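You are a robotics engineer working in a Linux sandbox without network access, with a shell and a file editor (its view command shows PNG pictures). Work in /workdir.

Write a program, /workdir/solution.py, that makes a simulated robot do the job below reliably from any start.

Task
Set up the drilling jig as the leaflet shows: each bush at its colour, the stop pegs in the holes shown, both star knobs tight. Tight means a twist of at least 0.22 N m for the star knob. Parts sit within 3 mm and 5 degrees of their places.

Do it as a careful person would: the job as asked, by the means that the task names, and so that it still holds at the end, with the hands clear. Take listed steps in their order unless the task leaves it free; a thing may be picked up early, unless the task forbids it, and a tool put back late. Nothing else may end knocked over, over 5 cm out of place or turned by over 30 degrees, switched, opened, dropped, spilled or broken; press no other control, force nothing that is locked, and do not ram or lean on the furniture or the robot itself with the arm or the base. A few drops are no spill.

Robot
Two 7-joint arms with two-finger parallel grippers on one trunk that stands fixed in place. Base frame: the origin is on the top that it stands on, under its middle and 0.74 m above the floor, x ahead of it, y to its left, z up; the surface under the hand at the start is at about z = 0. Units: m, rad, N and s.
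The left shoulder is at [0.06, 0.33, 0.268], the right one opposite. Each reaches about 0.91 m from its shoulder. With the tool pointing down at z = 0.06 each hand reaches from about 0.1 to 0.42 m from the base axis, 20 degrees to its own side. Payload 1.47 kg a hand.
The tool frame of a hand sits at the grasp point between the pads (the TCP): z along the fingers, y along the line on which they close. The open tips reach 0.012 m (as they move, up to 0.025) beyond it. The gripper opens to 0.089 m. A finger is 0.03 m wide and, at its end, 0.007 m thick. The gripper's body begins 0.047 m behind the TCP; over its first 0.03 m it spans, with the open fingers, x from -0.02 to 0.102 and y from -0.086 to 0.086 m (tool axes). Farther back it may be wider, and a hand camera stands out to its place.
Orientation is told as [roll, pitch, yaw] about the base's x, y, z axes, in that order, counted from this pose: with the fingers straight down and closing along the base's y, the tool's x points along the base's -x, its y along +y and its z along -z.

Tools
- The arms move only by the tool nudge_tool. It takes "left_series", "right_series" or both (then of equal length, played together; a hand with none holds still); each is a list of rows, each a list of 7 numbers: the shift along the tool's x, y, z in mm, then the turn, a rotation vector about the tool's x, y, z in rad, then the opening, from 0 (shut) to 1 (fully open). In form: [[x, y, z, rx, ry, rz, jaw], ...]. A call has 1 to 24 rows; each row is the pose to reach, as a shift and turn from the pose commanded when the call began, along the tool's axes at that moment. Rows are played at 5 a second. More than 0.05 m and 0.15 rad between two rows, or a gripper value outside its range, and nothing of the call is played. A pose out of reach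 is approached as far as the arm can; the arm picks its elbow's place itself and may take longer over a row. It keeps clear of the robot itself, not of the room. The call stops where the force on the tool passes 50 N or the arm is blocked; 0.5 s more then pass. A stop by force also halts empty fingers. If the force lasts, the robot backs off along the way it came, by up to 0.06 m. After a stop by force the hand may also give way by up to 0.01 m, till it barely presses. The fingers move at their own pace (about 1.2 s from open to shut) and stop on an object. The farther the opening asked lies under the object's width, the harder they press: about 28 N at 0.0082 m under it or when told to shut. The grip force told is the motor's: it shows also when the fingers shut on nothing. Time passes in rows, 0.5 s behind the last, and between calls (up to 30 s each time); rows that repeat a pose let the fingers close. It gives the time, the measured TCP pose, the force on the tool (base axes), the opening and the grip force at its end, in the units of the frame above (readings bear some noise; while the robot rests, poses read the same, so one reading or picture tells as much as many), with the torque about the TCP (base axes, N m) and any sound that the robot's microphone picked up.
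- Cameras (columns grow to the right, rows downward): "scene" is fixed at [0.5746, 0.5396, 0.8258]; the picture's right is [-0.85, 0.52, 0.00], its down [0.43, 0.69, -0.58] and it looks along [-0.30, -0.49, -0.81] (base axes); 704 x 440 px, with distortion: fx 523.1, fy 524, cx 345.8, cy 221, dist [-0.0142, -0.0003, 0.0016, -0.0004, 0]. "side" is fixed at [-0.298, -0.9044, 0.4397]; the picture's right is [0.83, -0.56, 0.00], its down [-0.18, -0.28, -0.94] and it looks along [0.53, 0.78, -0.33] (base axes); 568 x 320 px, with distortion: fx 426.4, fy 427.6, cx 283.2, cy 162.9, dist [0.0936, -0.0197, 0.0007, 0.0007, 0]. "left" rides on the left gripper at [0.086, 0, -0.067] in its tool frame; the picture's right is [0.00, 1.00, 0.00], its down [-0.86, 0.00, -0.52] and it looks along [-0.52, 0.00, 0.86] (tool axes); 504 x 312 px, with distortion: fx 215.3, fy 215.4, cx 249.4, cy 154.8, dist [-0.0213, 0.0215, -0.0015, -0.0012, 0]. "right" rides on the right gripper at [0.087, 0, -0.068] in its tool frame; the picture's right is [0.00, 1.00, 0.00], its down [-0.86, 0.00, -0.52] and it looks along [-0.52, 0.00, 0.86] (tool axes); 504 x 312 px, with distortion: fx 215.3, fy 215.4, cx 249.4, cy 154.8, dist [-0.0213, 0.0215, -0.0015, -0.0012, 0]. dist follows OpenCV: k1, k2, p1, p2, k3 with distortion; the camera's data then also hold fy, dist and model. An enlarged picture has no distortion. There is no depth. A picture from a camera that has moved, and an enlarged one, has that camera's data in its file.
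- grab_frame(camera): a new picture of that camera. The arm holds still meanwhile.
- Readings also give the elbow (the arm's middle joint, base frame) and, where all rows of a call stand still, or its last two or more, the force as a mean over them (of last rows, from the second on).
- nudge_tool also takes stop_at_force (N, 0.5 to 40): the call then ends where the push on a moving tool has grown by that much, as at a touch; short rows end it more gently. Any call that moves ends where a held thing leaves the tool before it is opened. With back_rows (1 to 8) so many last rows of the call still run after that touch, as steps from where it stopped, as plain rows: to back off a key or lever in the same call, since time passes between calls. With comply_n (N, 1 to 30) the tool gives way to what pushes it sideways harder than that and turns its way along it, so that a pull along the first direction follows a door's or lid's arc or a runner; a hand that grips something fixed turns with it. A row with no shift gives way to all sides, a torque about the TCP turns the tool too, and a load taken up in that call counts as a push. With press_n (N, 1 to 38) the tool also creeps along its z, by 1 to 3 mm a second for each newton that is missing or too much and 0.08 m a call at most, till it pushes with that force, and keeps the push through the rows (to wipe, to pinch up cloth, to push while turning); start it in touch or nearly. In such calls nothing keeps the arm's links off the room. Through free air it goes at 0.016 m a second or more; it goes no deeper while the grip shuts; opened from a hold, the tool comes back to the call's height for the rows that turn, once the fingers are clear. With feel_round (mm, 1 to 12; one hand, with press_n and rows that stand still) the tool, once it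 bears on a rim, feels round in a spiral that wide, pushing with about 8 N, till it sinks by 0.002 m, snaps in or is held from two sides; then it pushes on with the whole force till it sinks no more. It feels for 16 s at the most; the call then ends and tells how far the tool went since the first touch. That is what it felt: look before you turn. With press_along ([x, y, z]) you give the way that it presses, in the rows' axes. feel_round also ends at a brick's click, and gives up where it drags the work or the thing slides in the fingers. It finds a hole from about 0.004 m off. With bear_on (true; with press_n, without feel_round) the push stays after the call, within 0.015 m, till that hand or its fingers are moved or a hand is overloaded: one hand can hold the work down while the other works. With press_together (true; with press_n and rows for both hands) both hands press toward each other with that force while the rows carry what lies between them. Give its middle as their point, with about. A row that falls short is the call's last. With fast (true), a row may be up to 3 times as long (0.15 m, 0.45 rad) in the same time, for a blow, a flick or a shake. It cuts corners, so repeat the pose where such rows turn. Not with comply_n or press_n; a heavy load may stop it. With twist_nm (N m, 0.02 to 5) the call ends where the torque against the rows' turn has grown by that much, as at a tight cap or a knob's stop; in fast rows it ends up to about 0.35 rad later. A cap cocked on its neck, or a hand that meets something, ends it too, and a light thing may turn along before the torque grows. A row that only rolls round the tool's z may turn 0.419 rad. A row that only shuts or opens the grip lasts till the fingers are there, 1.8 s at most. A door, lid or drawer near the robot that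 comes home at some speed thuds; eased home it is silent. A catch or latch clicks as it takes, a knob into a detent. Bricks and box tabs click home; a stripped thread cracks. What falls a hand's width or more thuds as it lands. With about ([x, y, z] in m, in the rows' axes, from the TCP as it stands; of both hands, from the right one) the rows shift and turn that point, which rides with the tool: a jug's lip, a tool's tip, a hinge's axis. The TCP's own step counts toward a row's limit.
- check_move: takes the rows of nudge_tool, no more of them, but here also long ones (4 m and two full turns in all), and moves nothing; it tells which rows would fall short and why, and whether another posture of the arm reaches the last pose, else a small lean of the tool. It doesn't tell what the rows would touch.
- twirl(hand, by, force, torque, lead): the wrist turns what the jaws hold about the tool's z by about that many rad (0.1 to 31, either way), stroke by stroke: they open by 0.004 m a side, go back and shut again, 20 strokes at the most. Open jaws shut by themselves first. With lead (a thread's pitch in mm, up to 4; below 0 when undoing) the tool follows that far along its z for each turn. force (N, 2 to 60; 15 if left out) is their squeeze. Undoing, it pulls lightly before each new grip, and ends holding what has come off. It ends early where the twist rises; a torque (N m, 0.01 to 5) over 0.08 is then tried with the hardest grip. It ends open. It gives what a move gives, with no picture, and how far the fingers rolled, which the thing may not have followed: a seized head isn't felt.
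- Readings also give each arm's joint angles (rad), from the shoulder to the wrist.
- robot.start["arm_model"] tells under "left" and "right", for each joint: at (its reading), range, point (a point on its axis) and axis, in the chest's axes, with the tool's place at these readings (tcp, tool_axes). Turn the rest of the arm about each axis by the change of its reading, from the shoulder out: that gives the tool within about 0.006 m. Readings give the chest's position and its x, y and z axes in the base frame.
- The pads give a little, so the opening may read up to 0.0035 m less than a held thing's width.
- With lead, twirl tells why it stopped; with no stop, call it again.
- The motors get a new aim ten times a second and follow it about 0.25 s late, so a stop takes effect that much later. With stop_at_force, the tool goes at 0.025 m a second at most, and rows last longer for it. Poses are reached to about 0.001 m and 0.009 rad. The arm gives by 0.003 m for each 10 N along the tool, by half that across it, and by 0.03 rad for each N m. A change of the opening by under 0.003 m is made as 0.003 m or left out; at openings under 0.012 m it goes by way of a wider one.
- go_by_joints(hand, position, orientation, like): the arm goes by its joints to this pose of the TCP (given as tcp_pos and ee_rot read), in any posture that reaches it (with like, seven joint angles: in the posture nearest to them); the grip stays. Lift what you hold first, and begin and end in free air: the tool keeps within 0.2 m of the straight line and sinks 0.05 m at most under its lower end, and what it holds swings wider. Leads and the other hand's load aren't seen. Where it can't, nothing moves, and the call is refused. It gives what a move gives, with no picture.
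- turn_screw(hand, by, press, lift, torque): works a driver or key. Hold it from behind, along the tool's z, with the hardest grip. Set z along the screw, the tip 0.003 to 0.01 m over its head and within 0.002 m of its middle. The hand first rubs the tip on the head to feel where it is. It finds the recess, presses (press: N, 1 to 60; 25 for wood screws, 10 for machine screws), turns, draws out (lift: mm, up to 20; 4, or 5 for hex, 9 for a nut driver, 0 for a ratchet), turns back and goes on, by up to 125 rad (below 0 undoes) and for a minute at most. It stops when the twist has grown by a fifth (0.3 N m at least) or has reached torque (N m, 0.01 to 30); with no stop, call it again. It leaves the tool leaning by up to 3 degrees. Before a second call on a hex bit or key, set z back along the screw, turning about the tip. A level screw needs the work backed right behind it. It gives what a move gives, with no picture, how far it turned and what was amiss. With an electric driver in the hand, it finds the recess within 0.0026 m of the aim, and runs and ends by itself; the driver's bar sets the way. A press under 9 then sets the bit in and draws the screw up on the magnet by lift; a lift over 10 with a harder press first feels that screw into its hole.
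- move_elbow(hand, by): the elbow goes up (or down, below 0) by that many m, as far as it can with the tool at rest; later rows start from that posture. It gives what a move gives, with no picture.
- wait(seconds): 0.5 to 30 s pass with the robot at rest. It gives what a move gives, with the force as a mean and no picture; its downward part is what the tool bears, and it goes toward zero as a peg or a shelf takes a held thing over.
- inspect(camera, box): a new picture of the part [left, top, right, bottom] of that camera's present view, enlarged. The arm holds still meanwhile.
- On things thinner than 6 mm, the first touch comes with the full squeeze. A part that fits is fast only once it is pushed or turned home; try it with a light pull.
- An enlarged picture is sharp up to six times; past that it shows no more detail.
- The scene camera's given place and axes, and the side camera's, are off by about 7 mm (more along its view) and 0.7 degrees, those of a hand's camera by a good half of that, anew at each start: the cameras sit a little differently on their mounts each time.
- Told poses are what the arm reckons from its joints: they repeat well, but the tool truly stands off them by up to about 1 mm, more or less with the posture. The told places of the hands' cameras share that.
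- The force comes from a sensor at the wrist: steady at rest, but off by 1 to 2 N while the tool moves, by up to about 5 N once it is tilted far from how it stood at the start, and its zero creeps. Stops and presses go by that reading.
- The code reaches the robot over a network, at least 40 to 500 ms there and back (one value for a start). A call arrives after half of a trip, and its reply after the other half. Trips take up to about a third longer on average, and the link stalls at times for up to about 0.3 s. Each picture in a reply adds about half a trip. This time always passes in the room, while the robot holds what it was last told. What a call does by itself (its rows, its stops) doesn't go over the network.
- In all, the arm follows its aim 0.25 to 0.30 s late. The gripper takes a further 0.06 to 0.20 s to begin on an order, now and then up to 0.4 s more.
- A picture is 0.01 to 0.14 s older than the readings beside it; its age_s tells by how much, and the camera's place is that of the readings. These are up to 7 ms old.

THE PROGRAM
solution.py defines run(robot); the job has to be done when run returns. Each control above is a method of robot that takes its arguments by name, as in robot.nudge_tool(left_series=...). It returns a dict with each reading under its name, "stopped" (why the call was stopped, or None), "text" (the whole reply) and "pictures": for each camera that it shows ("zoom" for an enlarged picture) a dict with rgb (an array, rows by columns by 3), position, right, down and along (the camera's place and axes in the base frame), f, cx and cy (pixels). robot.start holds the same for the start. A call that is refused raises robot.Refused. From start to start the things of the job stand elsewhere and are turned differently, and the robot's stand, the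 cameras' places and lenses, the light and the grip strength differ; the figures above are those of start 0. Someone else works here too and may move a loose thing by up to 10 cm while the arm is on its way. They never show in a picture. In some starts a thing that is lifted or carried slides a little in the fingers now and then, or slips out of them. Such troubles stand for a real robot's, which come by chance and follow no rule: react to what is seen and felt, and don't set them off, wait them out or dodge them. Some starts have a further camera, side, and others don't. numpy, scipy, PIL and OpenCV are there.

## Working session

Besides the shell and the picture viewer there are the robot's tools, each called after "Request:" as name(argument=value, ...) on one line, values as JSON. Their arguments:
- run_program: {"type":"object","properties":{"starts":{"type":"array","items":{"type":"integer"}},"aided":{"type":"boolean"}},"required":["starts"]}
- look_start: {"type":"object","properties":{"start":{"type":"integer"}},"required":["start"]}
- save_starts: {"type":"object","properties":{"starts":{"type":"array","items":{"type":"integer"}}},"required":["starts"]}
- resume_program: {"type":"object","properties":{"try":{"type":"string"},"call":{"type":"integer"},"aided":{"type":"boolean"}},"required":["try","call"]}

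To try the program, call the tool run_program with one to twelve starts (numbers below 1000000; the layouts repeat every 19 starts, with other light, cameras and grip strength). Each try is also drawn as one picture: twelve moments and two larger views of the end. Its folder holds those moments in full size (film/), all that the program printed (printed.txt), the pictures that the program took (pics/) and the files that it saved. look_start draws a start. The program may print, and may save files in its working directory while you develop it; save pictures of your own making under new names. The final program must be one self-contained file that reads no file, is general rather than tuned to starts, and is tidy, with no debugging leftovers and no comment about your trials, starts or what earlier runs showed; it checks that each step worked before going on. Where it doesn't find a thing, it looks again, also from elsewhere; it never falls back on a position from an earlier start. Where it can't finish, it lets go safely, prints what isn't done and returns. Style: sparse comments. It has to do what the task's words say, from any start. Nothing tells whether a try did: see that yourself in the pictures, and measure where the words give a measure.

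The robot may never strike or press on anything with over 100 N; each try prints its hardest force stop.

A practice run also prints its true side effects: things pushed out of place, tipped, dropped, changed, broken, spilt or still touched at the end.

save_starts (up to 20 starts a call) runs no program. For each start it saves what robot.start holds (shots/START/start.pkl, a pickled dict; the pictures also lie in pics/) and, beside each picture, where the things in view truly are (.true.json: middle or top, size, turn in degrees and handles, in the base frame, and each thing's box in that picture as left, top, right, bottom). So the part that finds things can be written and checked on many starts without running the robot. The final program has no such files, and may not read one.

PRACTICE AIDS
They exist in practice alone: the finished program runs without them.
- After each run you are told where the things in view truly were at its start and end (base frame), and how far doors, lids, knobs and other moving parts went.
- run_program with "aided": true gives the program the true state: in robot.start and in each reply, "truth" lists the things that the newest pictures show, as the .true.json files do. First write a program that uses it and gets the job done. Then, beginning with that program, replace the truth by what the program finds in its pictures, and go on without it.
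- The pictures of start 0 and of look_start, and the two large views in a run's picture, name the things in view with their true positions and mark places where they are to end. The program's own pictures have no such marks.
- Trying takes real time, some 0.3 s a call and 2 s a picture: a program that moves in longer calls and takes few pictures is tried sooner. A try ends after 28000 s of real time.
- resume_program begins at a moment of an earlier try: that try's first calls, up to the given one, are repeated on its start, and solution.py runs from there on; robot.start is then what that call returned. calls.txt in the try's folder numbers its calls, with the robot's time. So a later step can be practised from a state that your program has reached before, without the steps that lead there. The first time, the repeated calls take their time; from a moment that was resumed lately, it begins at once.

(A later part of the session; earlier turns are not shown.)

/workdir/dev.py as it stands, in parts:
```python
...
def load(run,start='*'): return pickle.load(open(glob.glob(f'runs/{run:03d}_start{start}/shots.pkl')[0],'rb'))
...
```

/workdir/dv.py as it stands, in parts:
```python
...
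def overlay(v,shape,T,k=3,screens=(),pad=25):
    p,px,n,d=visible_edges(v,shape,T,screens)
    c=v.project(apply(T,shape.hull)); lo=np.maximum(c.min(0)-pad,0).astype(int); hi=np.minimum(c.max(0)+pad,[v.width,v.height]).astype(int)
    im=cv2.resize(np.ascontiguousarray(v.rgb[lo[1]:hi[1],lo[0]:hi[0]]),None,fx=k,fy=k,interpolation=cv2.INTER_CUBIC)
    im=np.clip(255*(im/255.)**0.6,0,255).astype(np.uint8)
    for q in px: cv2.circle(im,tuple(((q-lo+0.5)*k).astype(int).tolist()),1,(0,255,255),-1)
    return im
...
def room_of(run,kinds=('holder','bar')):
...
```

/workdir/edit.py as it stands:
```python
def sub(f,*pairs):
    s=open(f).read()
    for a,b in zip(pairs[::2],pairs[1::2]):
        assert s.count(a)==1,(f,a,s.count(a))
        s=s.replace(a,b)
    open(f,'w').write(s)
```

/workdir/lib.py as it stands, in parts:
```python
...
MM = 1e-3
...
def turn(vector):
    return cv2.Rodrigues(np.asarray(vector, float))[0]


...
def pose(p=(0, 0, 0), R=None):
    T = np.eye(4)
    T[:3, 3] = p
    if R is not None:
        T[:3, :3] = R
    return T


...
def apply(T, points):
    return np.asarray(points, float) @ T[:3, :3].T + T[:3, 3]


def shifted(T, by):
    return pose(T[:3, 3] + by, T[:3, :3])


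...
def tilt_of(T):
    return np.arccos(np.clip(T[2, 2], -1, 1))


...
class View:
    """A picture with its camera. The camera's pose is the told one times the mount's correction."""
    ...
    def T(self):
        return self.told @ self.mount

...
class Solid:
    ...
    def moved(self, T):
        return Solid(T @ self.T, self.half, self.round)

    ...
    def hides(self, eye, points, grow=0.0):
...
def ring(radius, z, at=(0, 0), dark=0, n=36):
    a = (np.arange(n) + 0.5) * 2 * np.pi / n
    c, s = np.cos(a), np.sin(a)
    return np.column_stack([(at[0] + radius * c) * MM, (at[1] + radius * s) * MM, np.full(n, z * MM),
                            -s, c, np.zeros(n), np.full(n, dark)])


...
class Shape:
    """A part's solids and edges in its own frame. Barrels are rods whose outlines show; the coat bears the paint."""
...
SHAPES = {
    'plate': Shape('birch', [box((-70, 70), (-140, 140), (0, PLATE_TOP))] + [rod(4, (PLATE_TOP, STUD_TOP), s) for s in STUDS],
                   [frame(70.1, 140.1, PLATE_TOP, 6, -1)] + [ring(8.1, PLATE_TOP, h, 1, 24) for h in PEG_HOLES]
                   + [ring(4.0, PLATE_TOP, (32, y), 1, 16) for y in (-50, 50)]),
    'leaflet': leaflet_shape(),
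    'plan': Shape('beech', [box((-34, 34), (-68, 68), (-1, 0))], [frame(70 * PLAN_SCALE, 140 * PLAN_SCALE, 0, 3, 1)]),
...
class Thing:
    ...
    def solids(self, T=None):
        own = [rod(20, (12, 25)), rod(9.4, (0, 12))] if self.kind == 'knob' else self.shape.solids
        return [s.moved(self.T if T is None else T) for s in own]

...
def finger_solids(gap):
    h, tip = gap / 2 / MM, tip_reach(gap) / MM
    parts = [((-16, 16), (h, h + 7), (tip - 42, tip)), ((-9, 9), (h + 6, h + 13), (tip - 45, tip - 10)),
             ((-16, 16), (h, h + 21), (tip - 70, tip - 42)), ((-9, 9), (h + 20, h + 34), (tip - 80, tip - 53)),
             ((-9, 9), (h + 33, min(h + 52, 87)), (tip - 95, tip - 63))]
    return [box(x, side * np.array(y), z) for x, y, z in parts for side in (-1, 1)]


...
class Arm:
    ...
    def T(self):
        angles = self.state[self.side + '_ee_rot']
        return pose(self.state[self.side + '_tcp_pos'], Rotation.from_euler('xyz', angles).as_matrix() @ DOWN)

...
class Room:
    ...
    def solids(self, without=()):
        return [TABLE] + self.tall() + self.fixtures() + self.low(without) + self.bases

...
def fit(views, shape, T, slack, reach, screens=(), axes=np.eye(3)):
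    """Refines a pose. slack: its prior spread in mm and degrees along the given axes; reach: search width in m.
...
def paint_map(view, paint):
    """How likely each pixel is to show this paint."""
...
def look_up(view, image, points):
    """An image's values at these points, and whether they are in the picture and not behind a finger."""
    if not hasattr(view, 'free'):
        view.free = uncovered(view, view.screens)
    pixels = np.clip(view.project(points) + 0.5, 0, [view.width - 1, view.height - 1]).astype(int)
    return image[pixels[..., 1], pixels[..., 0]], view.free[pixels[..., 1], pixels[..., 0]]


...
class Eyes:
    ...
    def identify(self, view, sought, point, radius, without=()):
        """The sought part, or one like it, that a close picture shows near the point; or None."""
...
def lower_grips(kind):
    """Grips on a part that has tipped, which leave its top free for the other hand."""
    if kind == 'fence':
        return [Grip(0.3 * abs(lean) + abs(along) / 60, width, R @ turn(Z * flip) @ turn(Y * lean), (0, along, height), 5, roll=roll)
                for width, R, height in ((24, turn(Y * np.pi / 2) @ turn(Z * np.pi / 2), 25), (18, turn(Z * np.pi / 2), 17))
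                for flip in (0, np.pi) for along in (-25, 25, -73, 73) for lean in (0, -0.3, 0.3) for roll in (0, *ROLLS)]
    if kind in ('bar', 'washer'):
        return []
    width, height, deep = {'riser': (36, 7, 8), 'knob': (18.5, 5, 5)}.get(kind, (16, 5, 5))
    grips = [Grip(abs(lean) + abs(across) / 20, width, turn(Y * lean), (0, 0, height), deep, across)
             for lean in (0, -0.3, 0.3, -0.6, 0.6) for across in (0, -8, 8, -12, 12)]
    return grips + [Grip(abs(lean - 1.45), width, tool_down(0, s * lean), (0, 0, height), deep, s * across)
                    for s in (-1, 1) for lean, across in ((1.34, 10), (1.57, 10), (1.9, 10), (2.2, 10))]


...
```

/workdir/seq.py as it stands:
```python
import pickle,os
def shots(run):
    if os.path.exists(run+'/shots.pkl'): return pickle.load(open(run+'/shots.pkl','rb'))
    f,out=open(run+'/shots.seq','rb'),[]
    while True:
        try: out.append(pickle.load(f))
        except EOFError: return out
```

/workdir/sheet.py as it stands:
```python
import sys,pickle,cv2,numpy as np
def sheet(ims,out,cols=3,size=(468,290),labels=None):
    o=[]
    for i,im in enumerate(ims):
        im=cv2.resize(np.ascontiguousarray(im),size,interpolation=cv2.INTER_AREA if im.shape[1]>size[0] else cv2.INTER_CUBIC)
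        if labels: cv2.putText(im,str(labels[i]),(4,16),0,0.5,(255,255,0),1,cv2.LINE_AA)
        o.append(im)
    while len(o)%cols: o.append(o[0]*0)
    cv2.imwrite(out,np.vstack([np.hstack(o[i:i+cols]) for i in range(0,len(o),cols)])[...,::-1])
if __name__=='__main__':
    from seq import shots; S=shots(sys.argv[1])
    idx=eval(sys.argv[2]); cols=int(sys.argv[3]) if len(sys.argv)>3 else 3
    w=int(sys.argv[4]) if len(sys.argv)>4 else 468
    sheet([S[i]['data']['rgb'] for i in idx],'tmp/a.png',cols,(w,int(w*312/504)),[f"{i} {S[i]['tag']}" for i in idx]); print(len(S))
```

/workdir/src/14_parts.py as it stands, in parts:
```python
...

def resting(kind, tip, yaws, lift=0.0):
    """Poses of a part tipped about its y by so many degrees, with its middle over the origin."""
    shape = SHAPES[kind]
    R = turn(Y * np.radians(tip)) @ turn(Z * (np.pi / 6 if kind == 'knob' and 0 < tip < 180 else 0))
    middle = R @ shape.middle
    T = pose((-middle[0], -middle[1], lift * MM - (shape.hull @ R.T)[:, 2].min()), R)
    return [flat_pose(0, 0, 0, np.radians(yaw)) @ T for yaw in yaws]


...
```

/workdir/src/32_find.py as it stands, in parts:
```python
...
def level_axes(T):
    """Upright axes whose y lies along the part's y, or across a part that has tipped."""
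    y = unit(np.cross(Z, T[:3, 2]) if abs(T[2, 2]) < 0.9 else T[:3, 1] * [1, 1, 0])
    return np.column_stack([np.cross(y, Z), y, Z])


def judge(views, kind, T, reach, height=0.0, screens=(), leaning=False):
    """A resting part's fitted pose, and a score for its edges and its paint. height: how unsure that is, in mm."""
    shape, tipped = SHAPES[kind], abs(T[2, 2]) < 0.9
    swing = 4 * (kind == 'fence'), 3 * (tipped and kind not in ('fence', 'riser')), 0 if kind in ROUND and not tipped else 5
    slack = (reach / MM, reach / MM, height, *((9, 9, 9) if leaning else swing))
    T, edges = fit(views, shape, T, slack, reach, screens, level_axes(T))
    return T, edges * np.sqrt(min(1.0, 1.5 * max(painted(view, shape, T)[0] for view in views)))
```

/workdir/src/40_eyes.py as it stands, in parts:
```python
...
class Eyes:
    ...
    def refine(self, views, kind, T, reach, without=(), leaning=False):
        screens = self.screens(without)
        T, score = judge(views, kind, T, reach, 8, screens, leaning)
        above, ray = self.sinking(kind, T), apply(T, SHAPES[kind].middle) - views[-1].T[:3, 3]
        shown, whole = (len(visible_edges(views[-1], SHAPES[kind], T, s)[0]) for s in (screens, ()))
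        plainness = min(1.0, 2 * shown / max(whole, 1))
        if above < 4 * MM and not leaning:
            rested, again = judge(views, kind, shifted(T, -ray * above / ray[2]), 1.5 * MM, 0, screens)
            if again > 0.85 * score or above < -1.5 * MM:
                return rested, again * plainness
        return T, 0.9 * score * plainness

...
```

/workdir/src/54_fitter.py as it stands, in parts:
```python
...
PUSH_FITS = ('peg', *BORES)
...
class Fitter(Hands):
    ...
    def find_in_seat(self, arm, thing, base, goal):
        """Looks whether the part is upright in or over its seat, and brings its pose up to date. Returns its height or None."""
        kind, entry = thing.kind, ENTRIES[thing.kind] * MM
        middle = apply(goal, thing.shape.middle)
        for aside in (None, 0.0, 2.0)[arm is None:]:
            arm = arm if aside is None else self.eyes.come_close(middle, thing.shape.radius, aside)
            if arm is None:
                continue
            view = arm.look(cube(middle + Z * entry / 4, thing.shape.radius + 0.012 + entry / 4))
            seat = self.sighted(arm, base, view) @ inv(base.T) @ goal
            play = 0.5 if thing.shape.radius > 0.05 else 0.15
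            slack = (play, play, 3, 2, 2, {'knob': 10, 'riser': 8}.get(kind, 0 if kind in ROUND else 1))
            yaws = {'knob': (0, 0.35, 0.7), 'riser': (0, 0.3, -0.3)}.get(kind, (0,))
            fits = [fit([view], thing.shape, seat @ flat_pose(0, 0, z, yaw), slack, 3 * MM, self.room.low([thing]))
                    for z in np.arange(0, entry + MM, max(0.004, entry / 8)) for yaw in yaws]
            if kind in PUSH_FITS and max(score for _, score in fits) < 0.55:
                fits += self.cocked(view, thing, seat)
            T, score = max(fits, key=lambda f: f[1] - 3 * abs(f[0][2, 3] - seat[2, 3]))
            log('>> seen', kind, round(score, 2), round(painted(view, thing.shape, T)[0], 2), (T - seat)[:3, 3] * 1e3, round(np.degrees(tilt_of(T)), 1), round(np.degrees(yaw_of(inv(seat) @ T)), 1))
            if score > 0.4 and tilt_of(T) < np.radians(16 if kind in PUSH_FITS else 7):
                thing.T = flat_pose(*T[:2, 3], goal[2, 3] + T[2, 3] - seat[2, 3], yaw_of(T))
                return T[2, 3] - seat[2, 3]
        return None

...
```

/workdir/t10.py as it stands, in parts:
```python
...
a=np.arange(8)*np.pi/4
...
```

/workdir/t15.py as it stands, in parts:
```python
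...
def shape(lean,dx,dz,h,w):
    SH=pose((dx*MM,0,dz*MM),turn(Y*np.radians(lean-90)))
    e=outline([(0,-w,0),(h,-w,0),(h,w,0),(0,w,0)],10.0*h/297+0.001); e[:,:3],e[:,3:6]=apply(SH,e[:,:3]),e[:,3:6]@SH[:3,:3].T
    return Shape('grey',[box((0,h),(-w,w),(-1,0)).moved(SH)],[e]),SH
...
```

```bash
cd /workdir && cat > t41.py <<'E'
from dv import *
D=pickle.load(open('tmp/fences.pkl','rb')); F=SHAPES['fence']
pins=F.solids[1:]
P=Shape('grey',F.solids,[ring(3.6,0.3,(0,y),n=14) for y in (-50,50)],pins)
pts=np.array([[x,y+dy,z] for y in (-50,50) for x,dy in ((0,0),(1.8,0),(-1.8,0),(0,1.8),(0,-1.8)) for z in (1.5,4,6.5,9)])*MM
FLIP=pose(F.middle,turn(Y*np.pi))@pose(-F.middle)
def cues(v,T):
    eye=v.T[:3,3]; p=apply(T,pts); free=~F.solids[0].moved(T).hides(eye,p,0.5*MM)
    out=[]
    for name in ('grey','black','beech'):
        val,seen=look_up(v,paint_map(v,name),p); w=seen*free
        out.append((val*w).sum()/max(w.sum(),1))
    e=fit([v],P,T,(0.5,0.5,0.5,0.2,0.2,0.2),1*MM)[1]
    return np.r_[w.mean(),out,e]
for o in D:
    s=o['s']; v=View(s['data'],s['mount'],s['hue']); v.tool=s['T'][s['hand']]; v.screens=[x.moved(v.tool) for x in finger_solids(s['gap'][s['hand']])]
    if o['score']<0.66 and o['tilt']==0: continue
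    print(o['run'],o['i'],o['tilt'],round(o['score'],2),'true',cues(v,o['T']),'flip',cues(v,o['T']@FLIP))
E
python3 t41.py > tmp/o.txt; grep ' 90 \| 180 ' tmp/o.txt; grep -v ' 90 \| 180 ' tmp/o.txt | awk 'NR%2' | head -50
```

```text
020_start115 34 90 0.82 true [0.75 0.75 0.28 0.   0.12] flip [1.   0.   0.   0.02 0.07]
020_start115 45 90 0.8 true [1.   0.8  0.43 0.   0.09] flip [1.   0.   0.   0.04 0.06]
021_start150 34 90 0.86 true [0.75 0.71 0.47 0.   0.34] flip [1.   0.26 0.1  0.   0.1 ]
021_start150 46 90 0.88 true [0.75 0.73 0.46 0.   0.46] flip [1.   0.24 0.12 0.   0.14]
021_start150 48 90 0.86 true [0.75 0.69 0.42 0.   0.4 ] flip [1.   0.24 0.14 0.   0.14]
021_start150 50 90 0.86 true [0.75 0.74 0.48 0.   0.43] flip [1.   0.25 0.15 0.   0.15]
021_start150 52 90 0.87 true [0.75 0.74 0.43 0.   0.41] flip [1.   0.23 0.13 0.   0.1 ]
021_start150 54 90 0.87 true [0.75 0.73 0.46 0.   0.44] flip [1.   0.25 0.13 0.   0.09]
021_start150 56 90 0.88 true [0.75 0.71 0.5  0.   0.5 ] flip [1.   0.25 0.13 0.   0.18]
021_start150 58 90 0.86 true [0.75 0.72 0.47 0.   0.38] flip [1.   0.26 0.14 0.   0.09]
022_start155 48 90 0.78 true [1.   0.79 0.35 0.   0.16] flip [1.   0.   0.   0.01 0.01]
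022_start155 49 90 0.79 true [1.   0.8  0.18 0.   0.58] flip [0.75 0.   0.   0.03 0.09]
022_start155 53 90 0.79 true [1.   0.84 0.18 0.   0.37] flip [0.75 0.   0.   0.06 0.07]
022_start155 54 90 0.76 true [1.   0.83 0.17 0.   0.09] flip [0.8  0.   0.   0.05 0.13]
022_start155 55 90 0.83 true [1.   0.78 0.15 0.   0.26] flip [1.   0.   0.   0.03 0.01]
022_start158 51 90 0.78 true [1.   0.69 0.65 0.   0.49] flip [1.   0.   0.01 0.13 0.06]
022_start158 52 90 0.87 true [0.75 0.82 0.76 0.   0.64] flip [1.   0.01 0.04 0.18 0.03]
022_start158 53 90 0.87 true [1.   0.88 0.74 0.   0.52] flip [1.   0.01 0.04 0.15 0.07]
022_start167 50 90 0.84 true [0.75 0.89 0.6  0.   0.22] flip [1.   0.   0.   0.   0.03]
022_start167 51 90 0.7 true [1.   0.85 0.78 0.   0.28] flip [1.   0.   0.   0.02 0.03]
022_start167 52 90 0.74 true [1.   0.87 0.74 0.   0.21] flip [1.   0.   0.   0.04 0.02]
022_start167 53 90 0.88 true [0.5  0.77 0.8  0.   0.21] flip [0.5  0.   0.   0.   0.07]
022_start169 34 90 0.85 true [0.8  0.66 0.34 0.   0.31] flip [1.   0.28 0.11 0.   0.15]
022_start169 35 90 0.6 true [1.   0.75 0.43 0.   0.11] flip [1.   0.36 0.43 0.   0.33]
022_start169 36 90 0.65 true [1.   0.7  0.52 0.   0.14] flip [1.   0.31 0.19 0.   0.34]
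022_start169 38 90 0.82 true [1.   0.67 0.34 0.01 0.22] flip [1.   0.27 0.25 0.   0.22]
022_start169 39 90 0.6 true [1.   0.74 0.41 0.   0.14] flip [1.   0.36 0.42 0.   0.31]
022_start169 40 90 0.67 true [1.   0.69 0.5  0.01 0.15] flip [1.   0.31 0.21 0.   0.35]
022_start169 62 90 0.62 true [1.   0.76 0.37 0.   0.11] flip [1.   0.37 0.45 0.   0.23]
022_start169 63 90 0.79 true [1.   0.7  0.16 0.   0.05] flip [0.75 0.43 0.49 0.   0.23]
024_start172 34 90 0.81 true [0.8  0.69 0.28 0.   0.16] flip [1.   0.   0.   0.02 0.01]
024_start172 35 90 0.71 true [1.   0.76 0.38 0.   0.28] flip [1.   0.   0.   0.01 0.02]
024_start172 36 90 0.73 true [1.   0.82 0.69 0.   0.18] flip [1.   0.   0.   0.01 0.04]
024_start172 62 90 0.67 true [1.   0.8  0.45 0.   0.31] flip [1.   0.   0.   0.   0.04]
024_start172 63 90 0.74 true [1.   0.83 0.27 0.   0.04] flip [0.8  0.   0.   0.08 0.03]
024_start172 64 90 0.76 true [1.   0.74 0.42 0.   0.03] flip [1.   0.   0.   0.05 0.01]
024_start172 72 180 0.91 true [1.   0.35 0.45 0.09 0.  ] flip [0. 0. 0. 0. 0.]
024_start172 87 180 0.51 true [1.   0.76 0.4  0.   0.  ] flip [0. 0. 0. 0. 0.]
024_start188 34 90 0.88 true [0.8  0.61 0.3  0.   0.43] flip [1.   0.28 0.1  0.   0.07]
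024_start188 35 90 0.64 true [1.   0.8  0.48 0.   0.11] flip [1.   0.34 0.39 0.   0.33]
020_start115 53 0 0.91 true [0. 0. 0. 0. 0.] flip [1.   0.   0.   0.74 0.  ]
020_start119 39 6 0.87 true [0. 0. 0. 0. 0.] flip [1.   0.   0.   0.81 0.  ]
020_start119 59 6 0.73 true [0. 0. 0. 0. 0.] flip [1.   0.   0.   0.83 0.  ]
020_start123 31 0 0.9 true [0. 0. 0. 0. 0.] flip [1.   0.   0.   0.79 0.  ]
020_start123 47 0 0.84 true [0. 0. 0. 0. 0.] flip [1.   0.   0.   0.61 0.  ]
020_start132 37 0 0.88 true [0. 0. 0. 0. 0.] flip [1.   0.   0.   0.82 0.  ]
020_start132 55 0 0.81 true [0. 0. 0. 0. 0.] flip [1.   0.   0.   0.57 0.  ]
021_start133 35 0 0.84 true [0. 0. 0. 0. 0.] flip [1.   0.   0.   0.83 0.  ]
021_start133 47 0 0.94 true [0. 0. 0. 0. 0.] flip [1.   0.   0.   0.79 0.  ]
021_start133 49 0 0.95 true [0. 0. 0. 0. 0.] flip [1.  0.  0.  0.8 0. ]
021_start133 54 0 0.78 true [0. 0. 0. 0. 0.] flip [1.   0.   0.   0.59 0.  ]
021_start136 45 0 0.92 true [0. 0. 0. 0. 0.] flip [1.  0.  0.  0.8 0. ]
021_start139 34 0 0.89 true [0. 0. 0. 0. 0.] flip [1.   0.   0.   0.77 0.  ]
021_start139 50 0 0.89 true [0. 0. 0. 0. 0.] flip [1.   0.   0.   0.75 0.  ]
021_start140 48 0 0.93 true [0. 0. 0. 0. 0.] flip [1.   0.   0.   0.78 0.  ]
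021_start141 36 0 0.84 true [0. 0. 0. 0. 0.] flip [1.   0.   0.   0.79 0.  ]
021_start141 52 0 0.8 true [0. 0. 0. 0. 0.] flip [1.   0.   0.   0.67 0.  ]
021_start142 30 0 0.94 true [0. 0. 0. 0. 0.] flip [1.   0.   0.   0.78 0.  ]
021_start142 45 0 0.82 true [0. 0. 0. 0. 0.] flip [1.   0.   0.   0.76 0.  ]
021_start143 37 0 0.9 true [0. 0. 0. 0. 0.] flip [1.   0.   0.   0.78 0.  ]
021_start143 52 0 0.95 true [0. 0. 0. 0. 0.] flip [1.   0.   0.   0.72 0.  ]
021_start145 30 0 0.85 true [0. 0. 0. 0. 0.] flip [1.   0.   0.   0.76 0.  ]
021_start145 60 0 0.89 true [0. 0. 0. 0. 0.] flip [1.  0.  0.  0.8 0. ]
021_start145 69 0 0.79 true [0. 0. 0. 0. 0.] flip [1.   0.   0.   0.68 0.  ]
021_start147 35 5 0.94 true [0. 0. 0. 0. 0.] flip [1.   0.   0.   0.74 0.  ]
021_start147 51 0 0.87 true [0. 0. 0. 0. 0.] flip [1.   0.   0.   0.66 0.  ]
022_start152 34 0 0.7 true [0. 0. 0. 0. 0.] flip [1.   0.   0.   0.82 0.  ]
022_start152 49 0 0.89 true [0. 0. 0. 0. 0.] flip [1.   0.   0.   0.79 0.  ]
022_start155 34 0 0.98 true [0. 0. 0. 0. 0.] flip [1.   0.   0.   0.76 0.  ]
022_start155 63 0 0.9 true [0. 0. 0. 0. 0.] flip [1.   0.   0.   0.71 0.  ]
022_start158 46 0 0.87 true [0. 0. 0. 0. 0.] flip [1.   0.   0.   0.76 0.  ]
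022_start163 34 0 0.96 true [0. 0. 0. 0. 0.] flip [1.   0.   0.   0.53 0.  ]
022_start163 52 0 0.94 true [0. 0. 0. 0. 0.] flip [1.   0.   0.   0.75 0.  ]
022_start163 140 0 0.86 true [0. 0. 0. 0. 0.] flip [1.   0.   0.   0.02 0.  ]
022_start165 50 0 0.96 true [0. 0. 0. 0. 0.] flip [1.   0.   0.   0.79 0.  ]
022_start167 36 0 0.95 true [0. 0. 0. 0. 0.] flip [1.  0.  0.  0.6 0. ]
022_start167 66 0 0.86 true [0. 0. 0. 0. 0.] flip [1.   0.   0.   0.75 0.  ]
022_start168 34 0 0.86 true [0. 0. 0. 0. 0.] flip [1.   0.   0.   0.78 0.  ]
022_start168 50 0 0.89 true [0. 0. 0. 0. 0.] flip [1.   0.   0.   0.78 0.  ]
024_start171 30 0 0.83 true [0. 0. 0. 0. 0.] flip [0.5  0.   0.   0.72 0.  ]
024_start171 46 0 0.89 true [0. 0. 0. 0. 0.] flip [1.   0.   0.   0.78 0.  ]
024_start171 63 0 0.75 true [0. 0. 0. 0. 0.] flip [1.  0.  0.  0.6 0. ]
024_start176 47 6 0.85 true [0. 0. 0. 0. 0.] flip [1.   0.   0.   0.77 0.  ]
024_start179 39 0 0.88 true [0. 0. 0. 0. 0.] flip [1.   0.   0.   0.78 0.  ]
024_start179 63 0 0.85 true [0. 0. 0. 0. 0.] flip [1.   0.   0.   0.74 0.  ]
024_start180 39 0 0.92 true [0. 0. 0. 0. 0.] flip [1.   0.   0.   0.78 0.  ]
024_start180 52 0 0.81 true [0. 0. 0. 0. 0.] flip [1.   0.   0.   0.73 0.  ]
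024_start184 54 0 0.98 true [0. 0. 0. 0. 0.] flip [1.  0.  0.  0.8 0. ]
024_start188 54 0 0.85 true [0. 0. 0. 0. 0.] flip [1.   0.   0.   0.74 0.  ]
024_start189 61 0 0.92 true [0. 0. 0. 0. 0.] flip [1.   0.   0.   0.79 0.  ]
```

```bash
cd /workdir && cp -r src src_ctx7 && cat > ed.py <<'E'
from edit import sub
sub('src/32_find.py','''def judge(views''','''def pins_toward(view, T):
    """How much more plainly the fence's steel pins show at this pose than on the opposite face of its body."""
    def plainness(at):
        points = apply(at, PIN_POINTS)
        steel, seen = look_up(view, paint_map(view, 'grey'), points)
        seen = seen * ~SHAPES['fence'].solids[0].moved(at).hides(view.T[:3, 3], points[1], 0.5 * MM)
        return (steel[1] - (steel[0] + steel[2]) / 2) @ seen[1] / seen[1].sum() if seen[1].sum() > 6 else 0.15

    return plainness(T) - plainness(T @ FENCE_FLIP)


def judge(views''')
sub('src/14_parts.py','''def resting(kind''','''FENCE_FLIP = pose(Z * 0.05, turn(Y * np.pi))
# Points in the fence's pins, with a row of points to either side of them.
PIN_POINTS = np.array([[(x, y + dy + aside, z) for y in (-50, 50) for x, dy in ((0, 0), (2, 0), (-2, 0), (0, 2), (0, -2))
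                        for z in (1.5, 4, 6.5, 9)] for aside in (-16, 0, 16)]) * MM


def resting(kind''')
E
python3 ed.py && ./mk && cat > t42.py <<'E'
from dv import *
D=pickle.load(open('tmp/fences.pkl','rb')); r={}
for o in D:
    s=o['s']; v=View(s['data'],s['mount'],s['hue']); v.tool=s['T'][s['hand']]; v.screens=[x.moved(v.tool) for x in finger_solids(s['gap'][s['hand']])]
    r.setdefault((o['tilt'],o['score']>0.6),[]).append((round(float(pins_toward(v,o['T'])),2),o['run'][4:],o['i']))
for k in r: print(k,len(r[k]),sorted(r[k])[:12],sorted(r[k])[-1])
E
python3 t42.py
```

```text
2215 solution.py
(90, True) 37 [(0.51, 'start169', 63), (0.55, 'start169', 40), (0.56, 'start169', 38), (0.57, 'start188', 34), (0.58, 'start169', 36), (0.59, 'start169', 62), (0.6, 'start150', 48), (0.61, 'start169', 35), (0.62, 'start150', 34), (0.62, 'start169', 34), (0.63, 'start150', 58), (0.66, 'start150', 46)] (0.86, 'start167', 52)
(0, True) 104 [(0.14, 'start189', 133), (0.15, 'start115', 53), (0.15, 'start119', 63), (0.15, 'start123', 31), (0.15, 'start123', 38), (0.15, 'start123', 47), (0.15, 'start123', 51), (0.15, 'start132', 37), (0.15, 'start132', 51), (0.15, 'start132', 55), (0.15, 'start132', 68), (0.15, 'start133', 30)] (0.17, 'start115', 63)
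(0, False) 55 [(0.08, 'start141', 67), (0.09, 'start136', 69), (0.11, 'start142', 64), (0.12, 'start123', 66), (0.13, 'start115', 68), (0.13, 'start179', 82), (0.14, 'start119', 78), (0.14, 'start163', 88), (0.14, 'start171', 68), (0.15, 'start115', 102), (0.15, 'start115', 103), (0.15, 'start119', 104)] (0.22, 'start176', 66)
(6, True) 5 [(0.15, 'start119', 39), (0.15, 'start119', 58), (0.15, 'start119', 59), (0.15, 'start176', 36), (0.15, 'start176', 47)] (0.15, 'start176', 47)
(5, True) 3 [(0.15, 'start147', 34), (0.15, 'start147', 35), (0.15, 'start147', 47)] (0.15, 'start147', 47)
(90, False) 1 [(0.58, 'start169', 39)] (0.58, 'start169', 39)
(180, True) 1 [(0.17, 'start172', 72)] (0.17, 'start172', 72)
(180, False) 1 [(0.5, 'start172', 87)] (0.5, 'start172', 87)
```

```bash
cd /workdir && cat > ed.py <<'E'
from edit import sub
sub('src/32_find.py','''        seen = seen * ~SHAPES['fence'].solids[0].moved(at).hides(view.T[:3, 3], points[1], 0.5 * MM)
        return (steel[1] - (steel[0] + steel[2]) / 2) @ seen[1] / seen[1].sum() if seen[1].sum() > 6 else 0.15
''','''        seen = seen[1] * ~SHAPES['fence'].solids[0].moved(at).hides(view.T[:3, 3], points[1], 0.5 * MM)
        return (steel[1] - (steel[0] + steel[2]) / 2) @ seen / seen.sum() if seen.sum() > 6 else 0.12
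''',
'''    T, edges = fit(views, shape, T, slack, reach, screens, level_axes(T))
''','''    T, edges = fit(views, shape, T, slack, reach, screens, level_axes(T))
    if kind == 'fence' and pins_toward(views[-1], T) < 0:
        T = T @ FENCE_FLIP
''')
sub('src/54_fitter.py','''            if score > 0.4 and tilt_of(T) < np.radians(16 if kind in PUSH_FITS else 7):
''','''            upside_down = kind == 'fence' and pins_toward(view, T) < 0
            if score > 0.4 and tilt_of(T) < np.radians(16 if kind in PUSH_FITS else 7) and not upside_down:
''')
E
python3 ed.py && ./mk && cat > t43.py <<'E'
from dv import *
import time
D=pickle.load(open('tmp/fences.pkl','rb')); last=None
if len(sys.argv)>1: lib.log=print
for o in D:
    if o['score']<0.6 or not o['s']['tag'].endswith(('examine','again')) and o['tilt']<100: continue
    if o['tilt']==0 and o['i']>37: continue
    if len(sys.argv)>1 and (o['run'],o['i'])!=(sys.argv[1],int(sys.argv[2])): continue
    if o['run']!=last:
        try: room,E=room_of(o['run']); last=o['run']
        except Exception as e: print(o['run'],e); continue
    s=o['s']; v=View(s['data'],s['mount'],s['hue']); v.tool=s['T'][s['hand']]; v.screens=[x.moved(v.tool) for x in finger_solids(s['gap'][s['hand']])]
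    m=apply(o['T'],SHAPES['fence'].middle); t=time.time()
    th=E.identify(v,'fence',m+[.003,-.002,0],0.028)
    if th is None: print(o['run'],o['i'],o['tilt'],'NONE'); continue
    d=np.linalg.norm(th.middle-m)*1e3; a=np.degrees(np.arccos(np.clip(th.T[:3,2]@o['T'][:3,2],-1,1)))
    print(o['run'],o['i'],o['tilt'],'BAD' if d>2.5 or a>6 else 'ok ',round(th.score,2),(th.middle-m)*1e3,round(a,1),round(time.time()-t,1),flush=True)
E
python3 t43.py
```

```text
2218 solution.py
020_start115 34 90 ok  0.72 [0.43 0.03 0.82] 0.7 0.8
020_start115 45 90 ok  0.71 [-0.02 -0.   -0.1 ] 0.1 0.7
020_start119 39 6 ok  0.69 [ 0.31  0.22 -1.46] 3.7 0.8
020_start119 58 6 ok  0.67 [ 0.72 -0.52  1.95] 4.5 0.7
020_start119 59 6 BAD 0.65 [-0.19  1.47  0.92] 7.8 0.7
020_start123 31 0 ok  0.9 [ 0.21 -0.03 -0.11] 0.9 0.7
020_start132 37 0 BAD 0.88 [-2.42  2.63  3.52] 6.3 0.7
021_start133 30 0 ok  0.86 [-0.3  -0.55 -1.  ] 0.7 0.8
021_start133 35 0 ok  0.76 [-0.16 -1.21 -0.18] 5.1 0.7
021_start136 34 0 ok  0.94 [ 0.13 -0.11  0.43] 0.3 0.8
021_start139 34 0 ok  0.89 [-0.07 -0.08 -0.31] 0.4 0.5
021_start140 36 0 ok  0.95 [-0.12 -0.04 -0.35] 0.3 0.6
021_start141 36 0 ok  0.84 [ 0.04  0.07 -0.03] 0.5 0.8
021_start142 30 0 ok  0.94 [ 0.24 -0.06 -0.14] 1.1 0.7
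021_start142 35 0 ok  0.93 [ 0.18 -0.09 -0.13] 0.9 0.7
021_start143 37 0 ok  0.89 [0.13 0.32 0.98] 0.6 0.6
021_start145 30 0 ok  0.85 [0.08 0.13 0.24] 0.2 0.6
021_start145 35 0 ok  0.89 [ 0.07 -0.03  0.29] 0.3 0.6
021_start147 34 5 BAD 0.58 [3.54 0.22 2.26] 10.5 0.6
021_start147 35 5 ok  0.88 [ 0.41 -0.53 -0.9 ] 1.5 0.7
021_start147 47 5 ok  0.84 [-1.47 -1.02 -1.01] 1.4 0.7
021_start150 34 90 ok  0.76 [0.05 0.03 0.1 ] 0.2 0.7
021_start150 46 90 ok  0.78 [0.08 0.02 0.17] 0.2 0.7
021_start150 48 90 ok  0.76 [ 0.17 -0.02  0.39] 0.3 0.7
021_start150 50 90 ok  0.76 [0.09 0.01 0.17] 0.2 0.7
021_start150 52 90 ok  0.77 [ 0.21 -0.02  0.5 ] 0.2 0.7
021_start150 54 90 ok  0.77 [0.14 0.01 0.3 ] 0.2 0.7
021_start150 56 90 ok  0.77 [0.07 0.02 0.13] 0.2 0.7
021_start150 58 90 ok  0.76 [0.04 0.03 0.06] 0.3 0.7
022_start152 30 0 ok  0.82 [0.15 0.14 0.11] 1.0 0.7
022_start152 34 0 ok  0.71 [-0.2   0.14 -0.65] 0.4 0.6
022_start155 34 0 ok  0.98 [-0.01  0.05 -0.14] 0.1 0.7
022_start155 48 90 BAD 0.49 [5.   0.46 6.89] 3.5 0.8
022_start155 49 90 ok  0.69 [ 0.07  0.01 -0.24] 0.7 0.7
022_start155 53 90 ok  0.69 [-0.11  0.12  0.15] 0.8 0.7
022_start155 54 90 ok  0.66 [-0.04  0.14  0.24] 0.5 0.7
022_start155 55 90 ok  0.73 [ 0.34  0.13 -0.1 ] 0.1 0.7
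022_start158 35 0 ok  0.94 [0.05 0.03 0.08] 0.3 0.5
022_start158 51 90 ok  0.67 [ 0.35 -0.13  1.45] 0.7 0.7
022_start158 52 90 ok  0.78 [ 0.09 -0.09  0.17] 0.3 0.7
022_start158 53 90 ok  0.61 [ 0.46 -0.54  1.69] 0.0 0.6
022_start163 34 0 ok  0.78 [ 0.01 -0.03 -0.12] 0.5 0.5
022_start165 36 0 ok  0.93 [-0.07  0.32  0.17] 0.9 0.7
022_start167 36 0 ok  0.84 [0.25 0.29 0.85] 0.9 0.5
022_start167 50 90 ok  0.72 [0.2  0.08 0.33] 0.6 0.6
022_start167 51 90 BAD 0.64 [-0.36 -0.65  7.94] 0.8 0.6
022_start167 52 90 BAD 0.69 [-0.82  2.3   0.71] 0.1 0.7
022_start167 53 90 ok  0.77 [ 0.12 -0.34 -0.18] 0.1 0.6
022_start168 34 0 ok  0.86 [-0.07 -0.26 -0.7 ] 0.4 0.6
022_start169 34 90 ok  0.74 [ 0.19 -0.02  0.42] 0.3 0.7
022_start169 35 90 BAD 0.59 [-2.98  0.5  20.23] 89.8 0.7
022_start169 36 90 BAD 0.64 [ 2.95 -0.54 20.58] 90.0 0.7
022_start169 38 90 ok  0.73 [0.1  0.02 0.54] 0.3 0.7
022_start169 40 90 BAD 0.63 [ 2.97 -0.56 20.67] 90.0 0.7
022_start169 62 90 BAD 0.59 [-2.96  0.45 19.79] 89.6 0.7
022_start169 63 90 ok  0.71 [-0.12 -0.07  0.18] 0.5 0.7
024_start171 30 0 ok  0.82 [0.15 0.3  0.29] 0.7 0.7
024_start171 35 0 ok  0.82 [-0.06  0.07 -0.18] 0.3 0.6
024_start172 34 90 ok  0.7 [ 0.12  0.08 -0.01] 1.4 0.7
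024_start172 35 90 BAD 0.5 [-4.73  0.59 29.08] 86.8 0.7
024_start172 36 90 BAD 0.51 [ 3.82 -0.   21.47] 92.1 0.7
024_start172 62 90 BAD 0.5 [-4.54  0.71 28.33] 87.9 0.6
024_start172 63 90 ok  0.64 [-0.03  0.03 -0.2 ] 1.0 0.6
024_start172 64 90 BAD 0.74 [-0.61  2.4   0.91] 0.0 0.7
024_start172 72 180 ok  0.73 [-0.2  -0.11  0.25] 0.9 0.5
024_start176 36 6 BAD 0.66 [1.4  0.97 2.47] 4.5 0.7
024_start176 47 6 ok  0.9 [ 0.16 -0.03  0.01] 0.7 0.7
024_start180 31 0 ok  0.91 [ 0.28 -0.1   0.02] 1.2 0.7
024_start188 34 90 ok  0.77 [ 0.22 -0.04  0.53] 0.3 0.7
024_start188 35 90 BAD 0.58 [-2.91  0.41 20.12] 89.9 0.7
```

```bash
cd /workdir && python3 t43.py 022_start169 36; python3 t43.py 024_start172 35;  python3 t43.py 024_start172 64; python3 t43.py 022_start167 51; cat > t44.py <<'E'
from dv import *
D=pickle.load(open('tmp/fences.pkl','rb')); ims=[]
for key in [('022_start169',36),('024_start172',35),('024_start172',64),('022_start167',51)]:
    o=[o for o in D if (o['run'],o['i'])==key][0]
    s=o['s']; v=View(s['data'],s['mount'],s['hue']); v.tool=s['T'][s['hand']]; v.screens=[x.moved(v.tool) for x in finger_solids(s['gap'][s['hand']])]
    im=overlay(v,SHAPES['fence'],o['T'],4); c=np.zeros((800,800,3),np.uint8); k=min(800/im.shape[0],800/im.shape[1],1); im=cv2.resize(im,None,fx=k,fy=k,interpolation=cv2.INTER_AREA); c[:im.shape[0],:im.shape[1]]=im; ims.append(c)
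sheet(ims,'tmp/a.png',2,(700,700))
E
python3 t44.py
```

```text
FOUND holder 0.89 [ 423.1  -154.69   11.  ] tilt 0 yaw 0
FOUND bar 0.91 [417.78 405.39  27.  ] tilt 0 yaw 26
      tried fence 0.64 0.66 [490.58 -54.45   9.62] 90
      tried fence 0.6 0.47 [494.36 -64.16  29.32] 4
      tried fence 0.57 0.65 [490.6  -54.47   9.72] 90
      tried fence 0.55 0.64 [493.44 -54.88  29.68] 6
      tried fence 0.47 0.43 [505.53 -60.61  25.64] 0
022_start169 36 90 BAD 0.64 [ 2.95 -0.54 20.58] 90.0 0.8
FOUND holder 0.94 [ 322.67 -305.44   11.  ] tilt 0 yaw 0
FOUND bar 0.87 [298.2 297.   27. ] tilt 0 yaw -1
      tried fence 0.57 0.47 [ 365.05 -111.89   15.54] 90
      tried fence 0.55 0.31 [ 361.22 -105.67   29.6 ] 6
      tried fence 0.51 0.47 [ 365.09 -111.98   15.39] 90
      tried fence 0.5 0.5 [ 362.61 -113.85   38.14] 5
024_start172 35 90 BAD 0.5 [-4.73  0.59 29.08] 86.8 0.7
FOUND holder 0.94 [ 322.67 -305.44   11.  ] tilt 0 yaw 0
FOUND bar 0.87 [298.2 297.   27. ] tilt 0 yaw -1
      tried fence 0.65 0.84 [ 366.23 -111.97   10.63] 90
      tried fence 0.58 0.38 [ 363.24 -101.02   25.27] 1
      tried fence 0.53 0.82 [ 366.3  -112.1     9.83] 90
      tried fence 0.52 0.22 [ 365.32 -107.53   25.12] 1
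024_start172 64 90 BAD 0.74 [-0.61  2.4   0.91] 0.0 0.7
FOUND holder 0.9 [ 422.29 -376.86   11.  ] tilt 0 yaw 0
FOUND bar 0.89 [374.57 199.08  27.  ] tilt 0 yaw 8
      tried fence 0.59 0.7 [ 244.52 -253.76   12.31] 90
      tried fence 0.54 0.73 [ 244.21 -253.87   16.54] 90
      tried fence 0.52 0.53 [ 242.16 -254.98   25.09] 0
      tried fence 0.5 0.49 [ 240.78 -251.05   25.02] 2
022_start167 51 90 BAD 0.64 [-0.36 -0.65  7.94] 0.8 0.8
```

View /workdir/tmp/a.png

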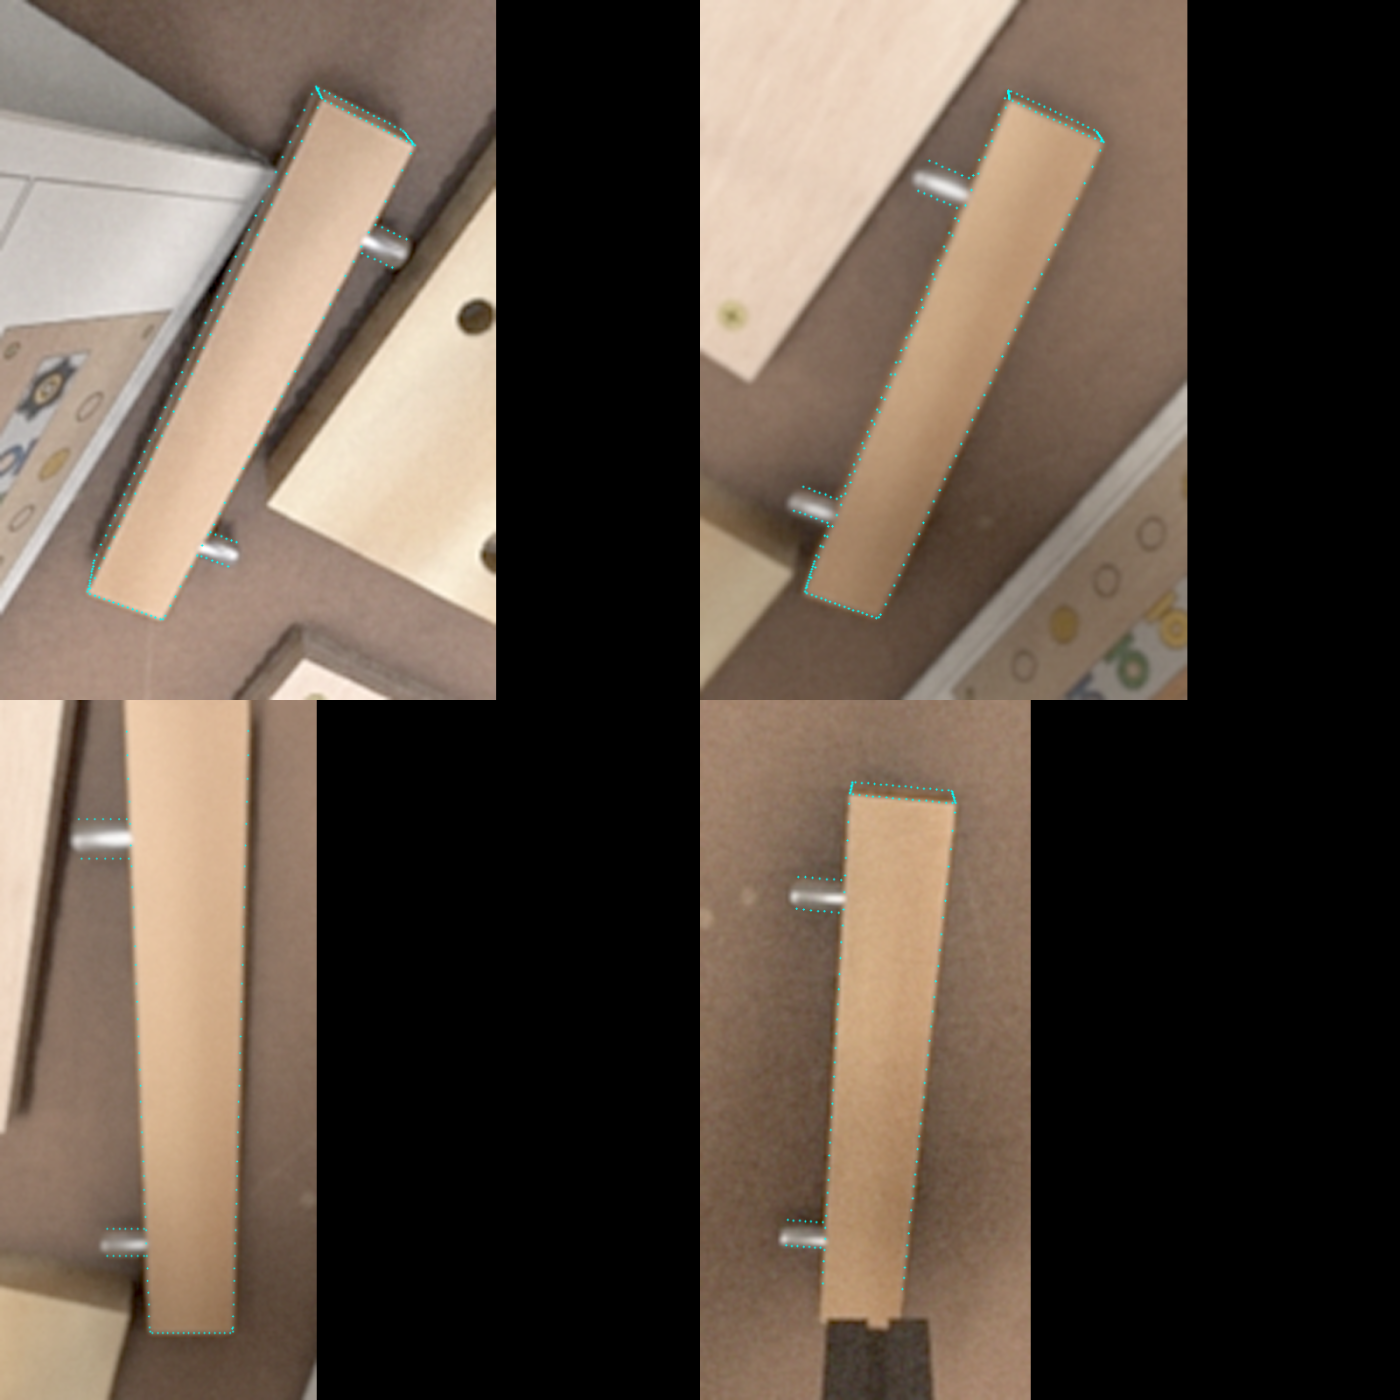

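```bash
cd /workdir && cat > ed.py <<'E'
from edit import sub
sub('src/32_find.py','''    if kind == 'fence' and pins_toward(views[-1], T) < 0:
        T = T @ FENCE_FLIP
''','''    if kind == 'fence':
        pins = pins_toward(views[-1], T)
        T, edges = T if pins > 0 else T @ FENCE_FLIP, edges * (0.94 + 0.45 * abs(pins))
''')
sub('src/40_eyes.py','''        if above < 4 * MM and not leaning:
            rested, again = judge(views, kind, shifted(T, -ray * above / ray[2]), 1.5 * MM, 0, screens)
''','''        if above < max(4 * MM, 0.12 * SHAPES[kind].radius) and not leaning:
            rested, again = judge(views, kind, shifted(T, -ray * above / ray[2]), max(1.5 * MM, 0.4 * above), 0, screens)
''')
E
python3 ed.py && ./mk && python3 t43.py | awk '{print}' | grep -v ' 0 ok'
```

```text
2219 solution.py
020_start115 34 90 ok  0.9 [0.43 0.03 0.82] 0.7 0.7
020_start115 45 90 ok  0.91 [-0.02 -0.   -0.1 ] 0.1 0.7
020_start119 39 6 ok  0.69 [ 0.31  0.22 -1.46] 3.7 0.7
020_start119 58 6 BAD 0.81 [-0.11  0.38 -2.76] 0.7 0.7
020_start119 59 6 BAD 0.64 [-0.86  2.47 -3.73] 7.6 0.7
020_start132 37 0 BAD 0.88 [-2.42  2.63  3.52] 6.3 0.7
021_start147 34 5 BAD 0.57 [3.54 0.22 2.26] 10.5 0.7
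021_start147 35 5 ok  0.87 [ 0.41 -0.53 -0.9 ] 1.5 0.8
021_start147 47 5 ok  0.84 [-1.47 -1.02 -1.01] 1.4 0.7
021_start150 34 90 ok  0.92 [0.05 0.03 0.1 ] 0.2 0.7
021_start150 46 90 ok  0.96 [0.08 0.02 0.17] 0.2 0.7
021_start150 48 90 ok  0.93 [ 0.17 -0.02  0.39] 0.3 0.7
021_start150 50 90 ok  0.95 [0.05 0.02 0.09] 0.2 0.7
021_start150 52 90 ok  0.97 [ 0.21 -0.02  0.5 ] 0.2 0.7
021_start150 54 90 ok  0.94 [0.13 0.01 0.29] 0.2 0.8
021_start150 56 90 ok  0.95 [0.05 0.02 0.08] 0.2 0.8
021_start150 58 90 ok  0.93 [0.04 0.03 0.06] 0.3 0.8
022_start155 48 90 BAD 0.55 [5.   0.46 6.89] 3.5 0.8
022_start155 49 90 ok  0.89 [ 0.07  0.01 -0.24] 0.7 0.8
022_start155 53 90 ok  0.9 [-0.11  0.12  0.15] 0.8 0.8
022_start155 54 90 ok  0.86 [-0.04  0.14  0.24] 0.5 0.7
022_start155 55 90 ok  0.94 [ 0.34  0.13 -0.1 ] 0.1 0.8
022_start158 51 90 ok  0.84 [ 0.35 -0.13  1.45] 0.7 0.7
022_start158 52 90 ok  1.02 [ 0.09 -0.09  0.17] 0.3 0.7
022_start158 53 90 ok  0.78 [ 0.46 -0.54  1.69] 0.0 0.6
022_start167 50 90 ok  0.96 [0.2  0.08 0.33] 0.6 0.6
022_start167 51 90 BAD 0.77 [-0.05 -0.54  3.71] 0.7 0.7
022_start167 52 90 BAD 0.82 [-0.82  2.3   0.71] 0.1 0.8
022_start167 53 90 ok  0.99 [ 0.12 -0.34 -0.18] 0.1 0.6
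022_start169 34 90 ok  0.91 [ 0.19 -0.02  0.42] 0.3 0.8
022_start169 35 90 ok  0.64 [-0.05  0.06  0.16] 0.1 0.8
022_start169 36 90 ok  0.69 [ 0.09 -0.11  0.52] 0.2 0.8
022_start169 38 90 ok  0.87 [0.1  0.02 0.54] 0.3 0.7
022_start169 40 90 ok  0.7 [-0.01 -0.02  0.05] 0.2 0.8
022_start169 62 90 BAD 0.62 [-1.23  2.93  4.14] 0.2 0.7
022_start169 63 90 ok  0.83 [-0.12 -0.07  0.18] 0.5 0.7
024_start172 34 90 ok  0.87 [ 0.12  0.08 -0.01] 1.4 0.8
024_start172 35 90 BAD 0.5 [-4.73  0.59 29.08] 86.8 0.7
024_start172 36 90 BAD 0.51 [ 3.82 -0.   21.47] 92.1 0.8
024_start172 62 90 BAD 0.5 [-4.54  0.71 28.33] 87.9 0.7
024_start172 63 90 ok  0.83 [-0.03  0.03 -0.2 ] 1.0 0.7
024_start172 64 90 BAD 0.87 [-0.61  2.4   0.91] 0.0 0.8
024_start172 72 180 ok  0.74 [-0.2  -0.55  1.51] 1.1 0.5
024_start176 36 6 ok  0.68 [-0.11 -0.07 -2.34] 3.5 0.8
024_start176 47 6 ok  0.9 [ 0.16 -0.03  0.01] 0.7 0.7
024_start188 34 90 ok  0.93 [ 0.22 -0.04  0.53] 0.3 0.8
024_start188 35 90 ok  0.67 [-0.18  0.17  0.81] 0.1 0.8
```

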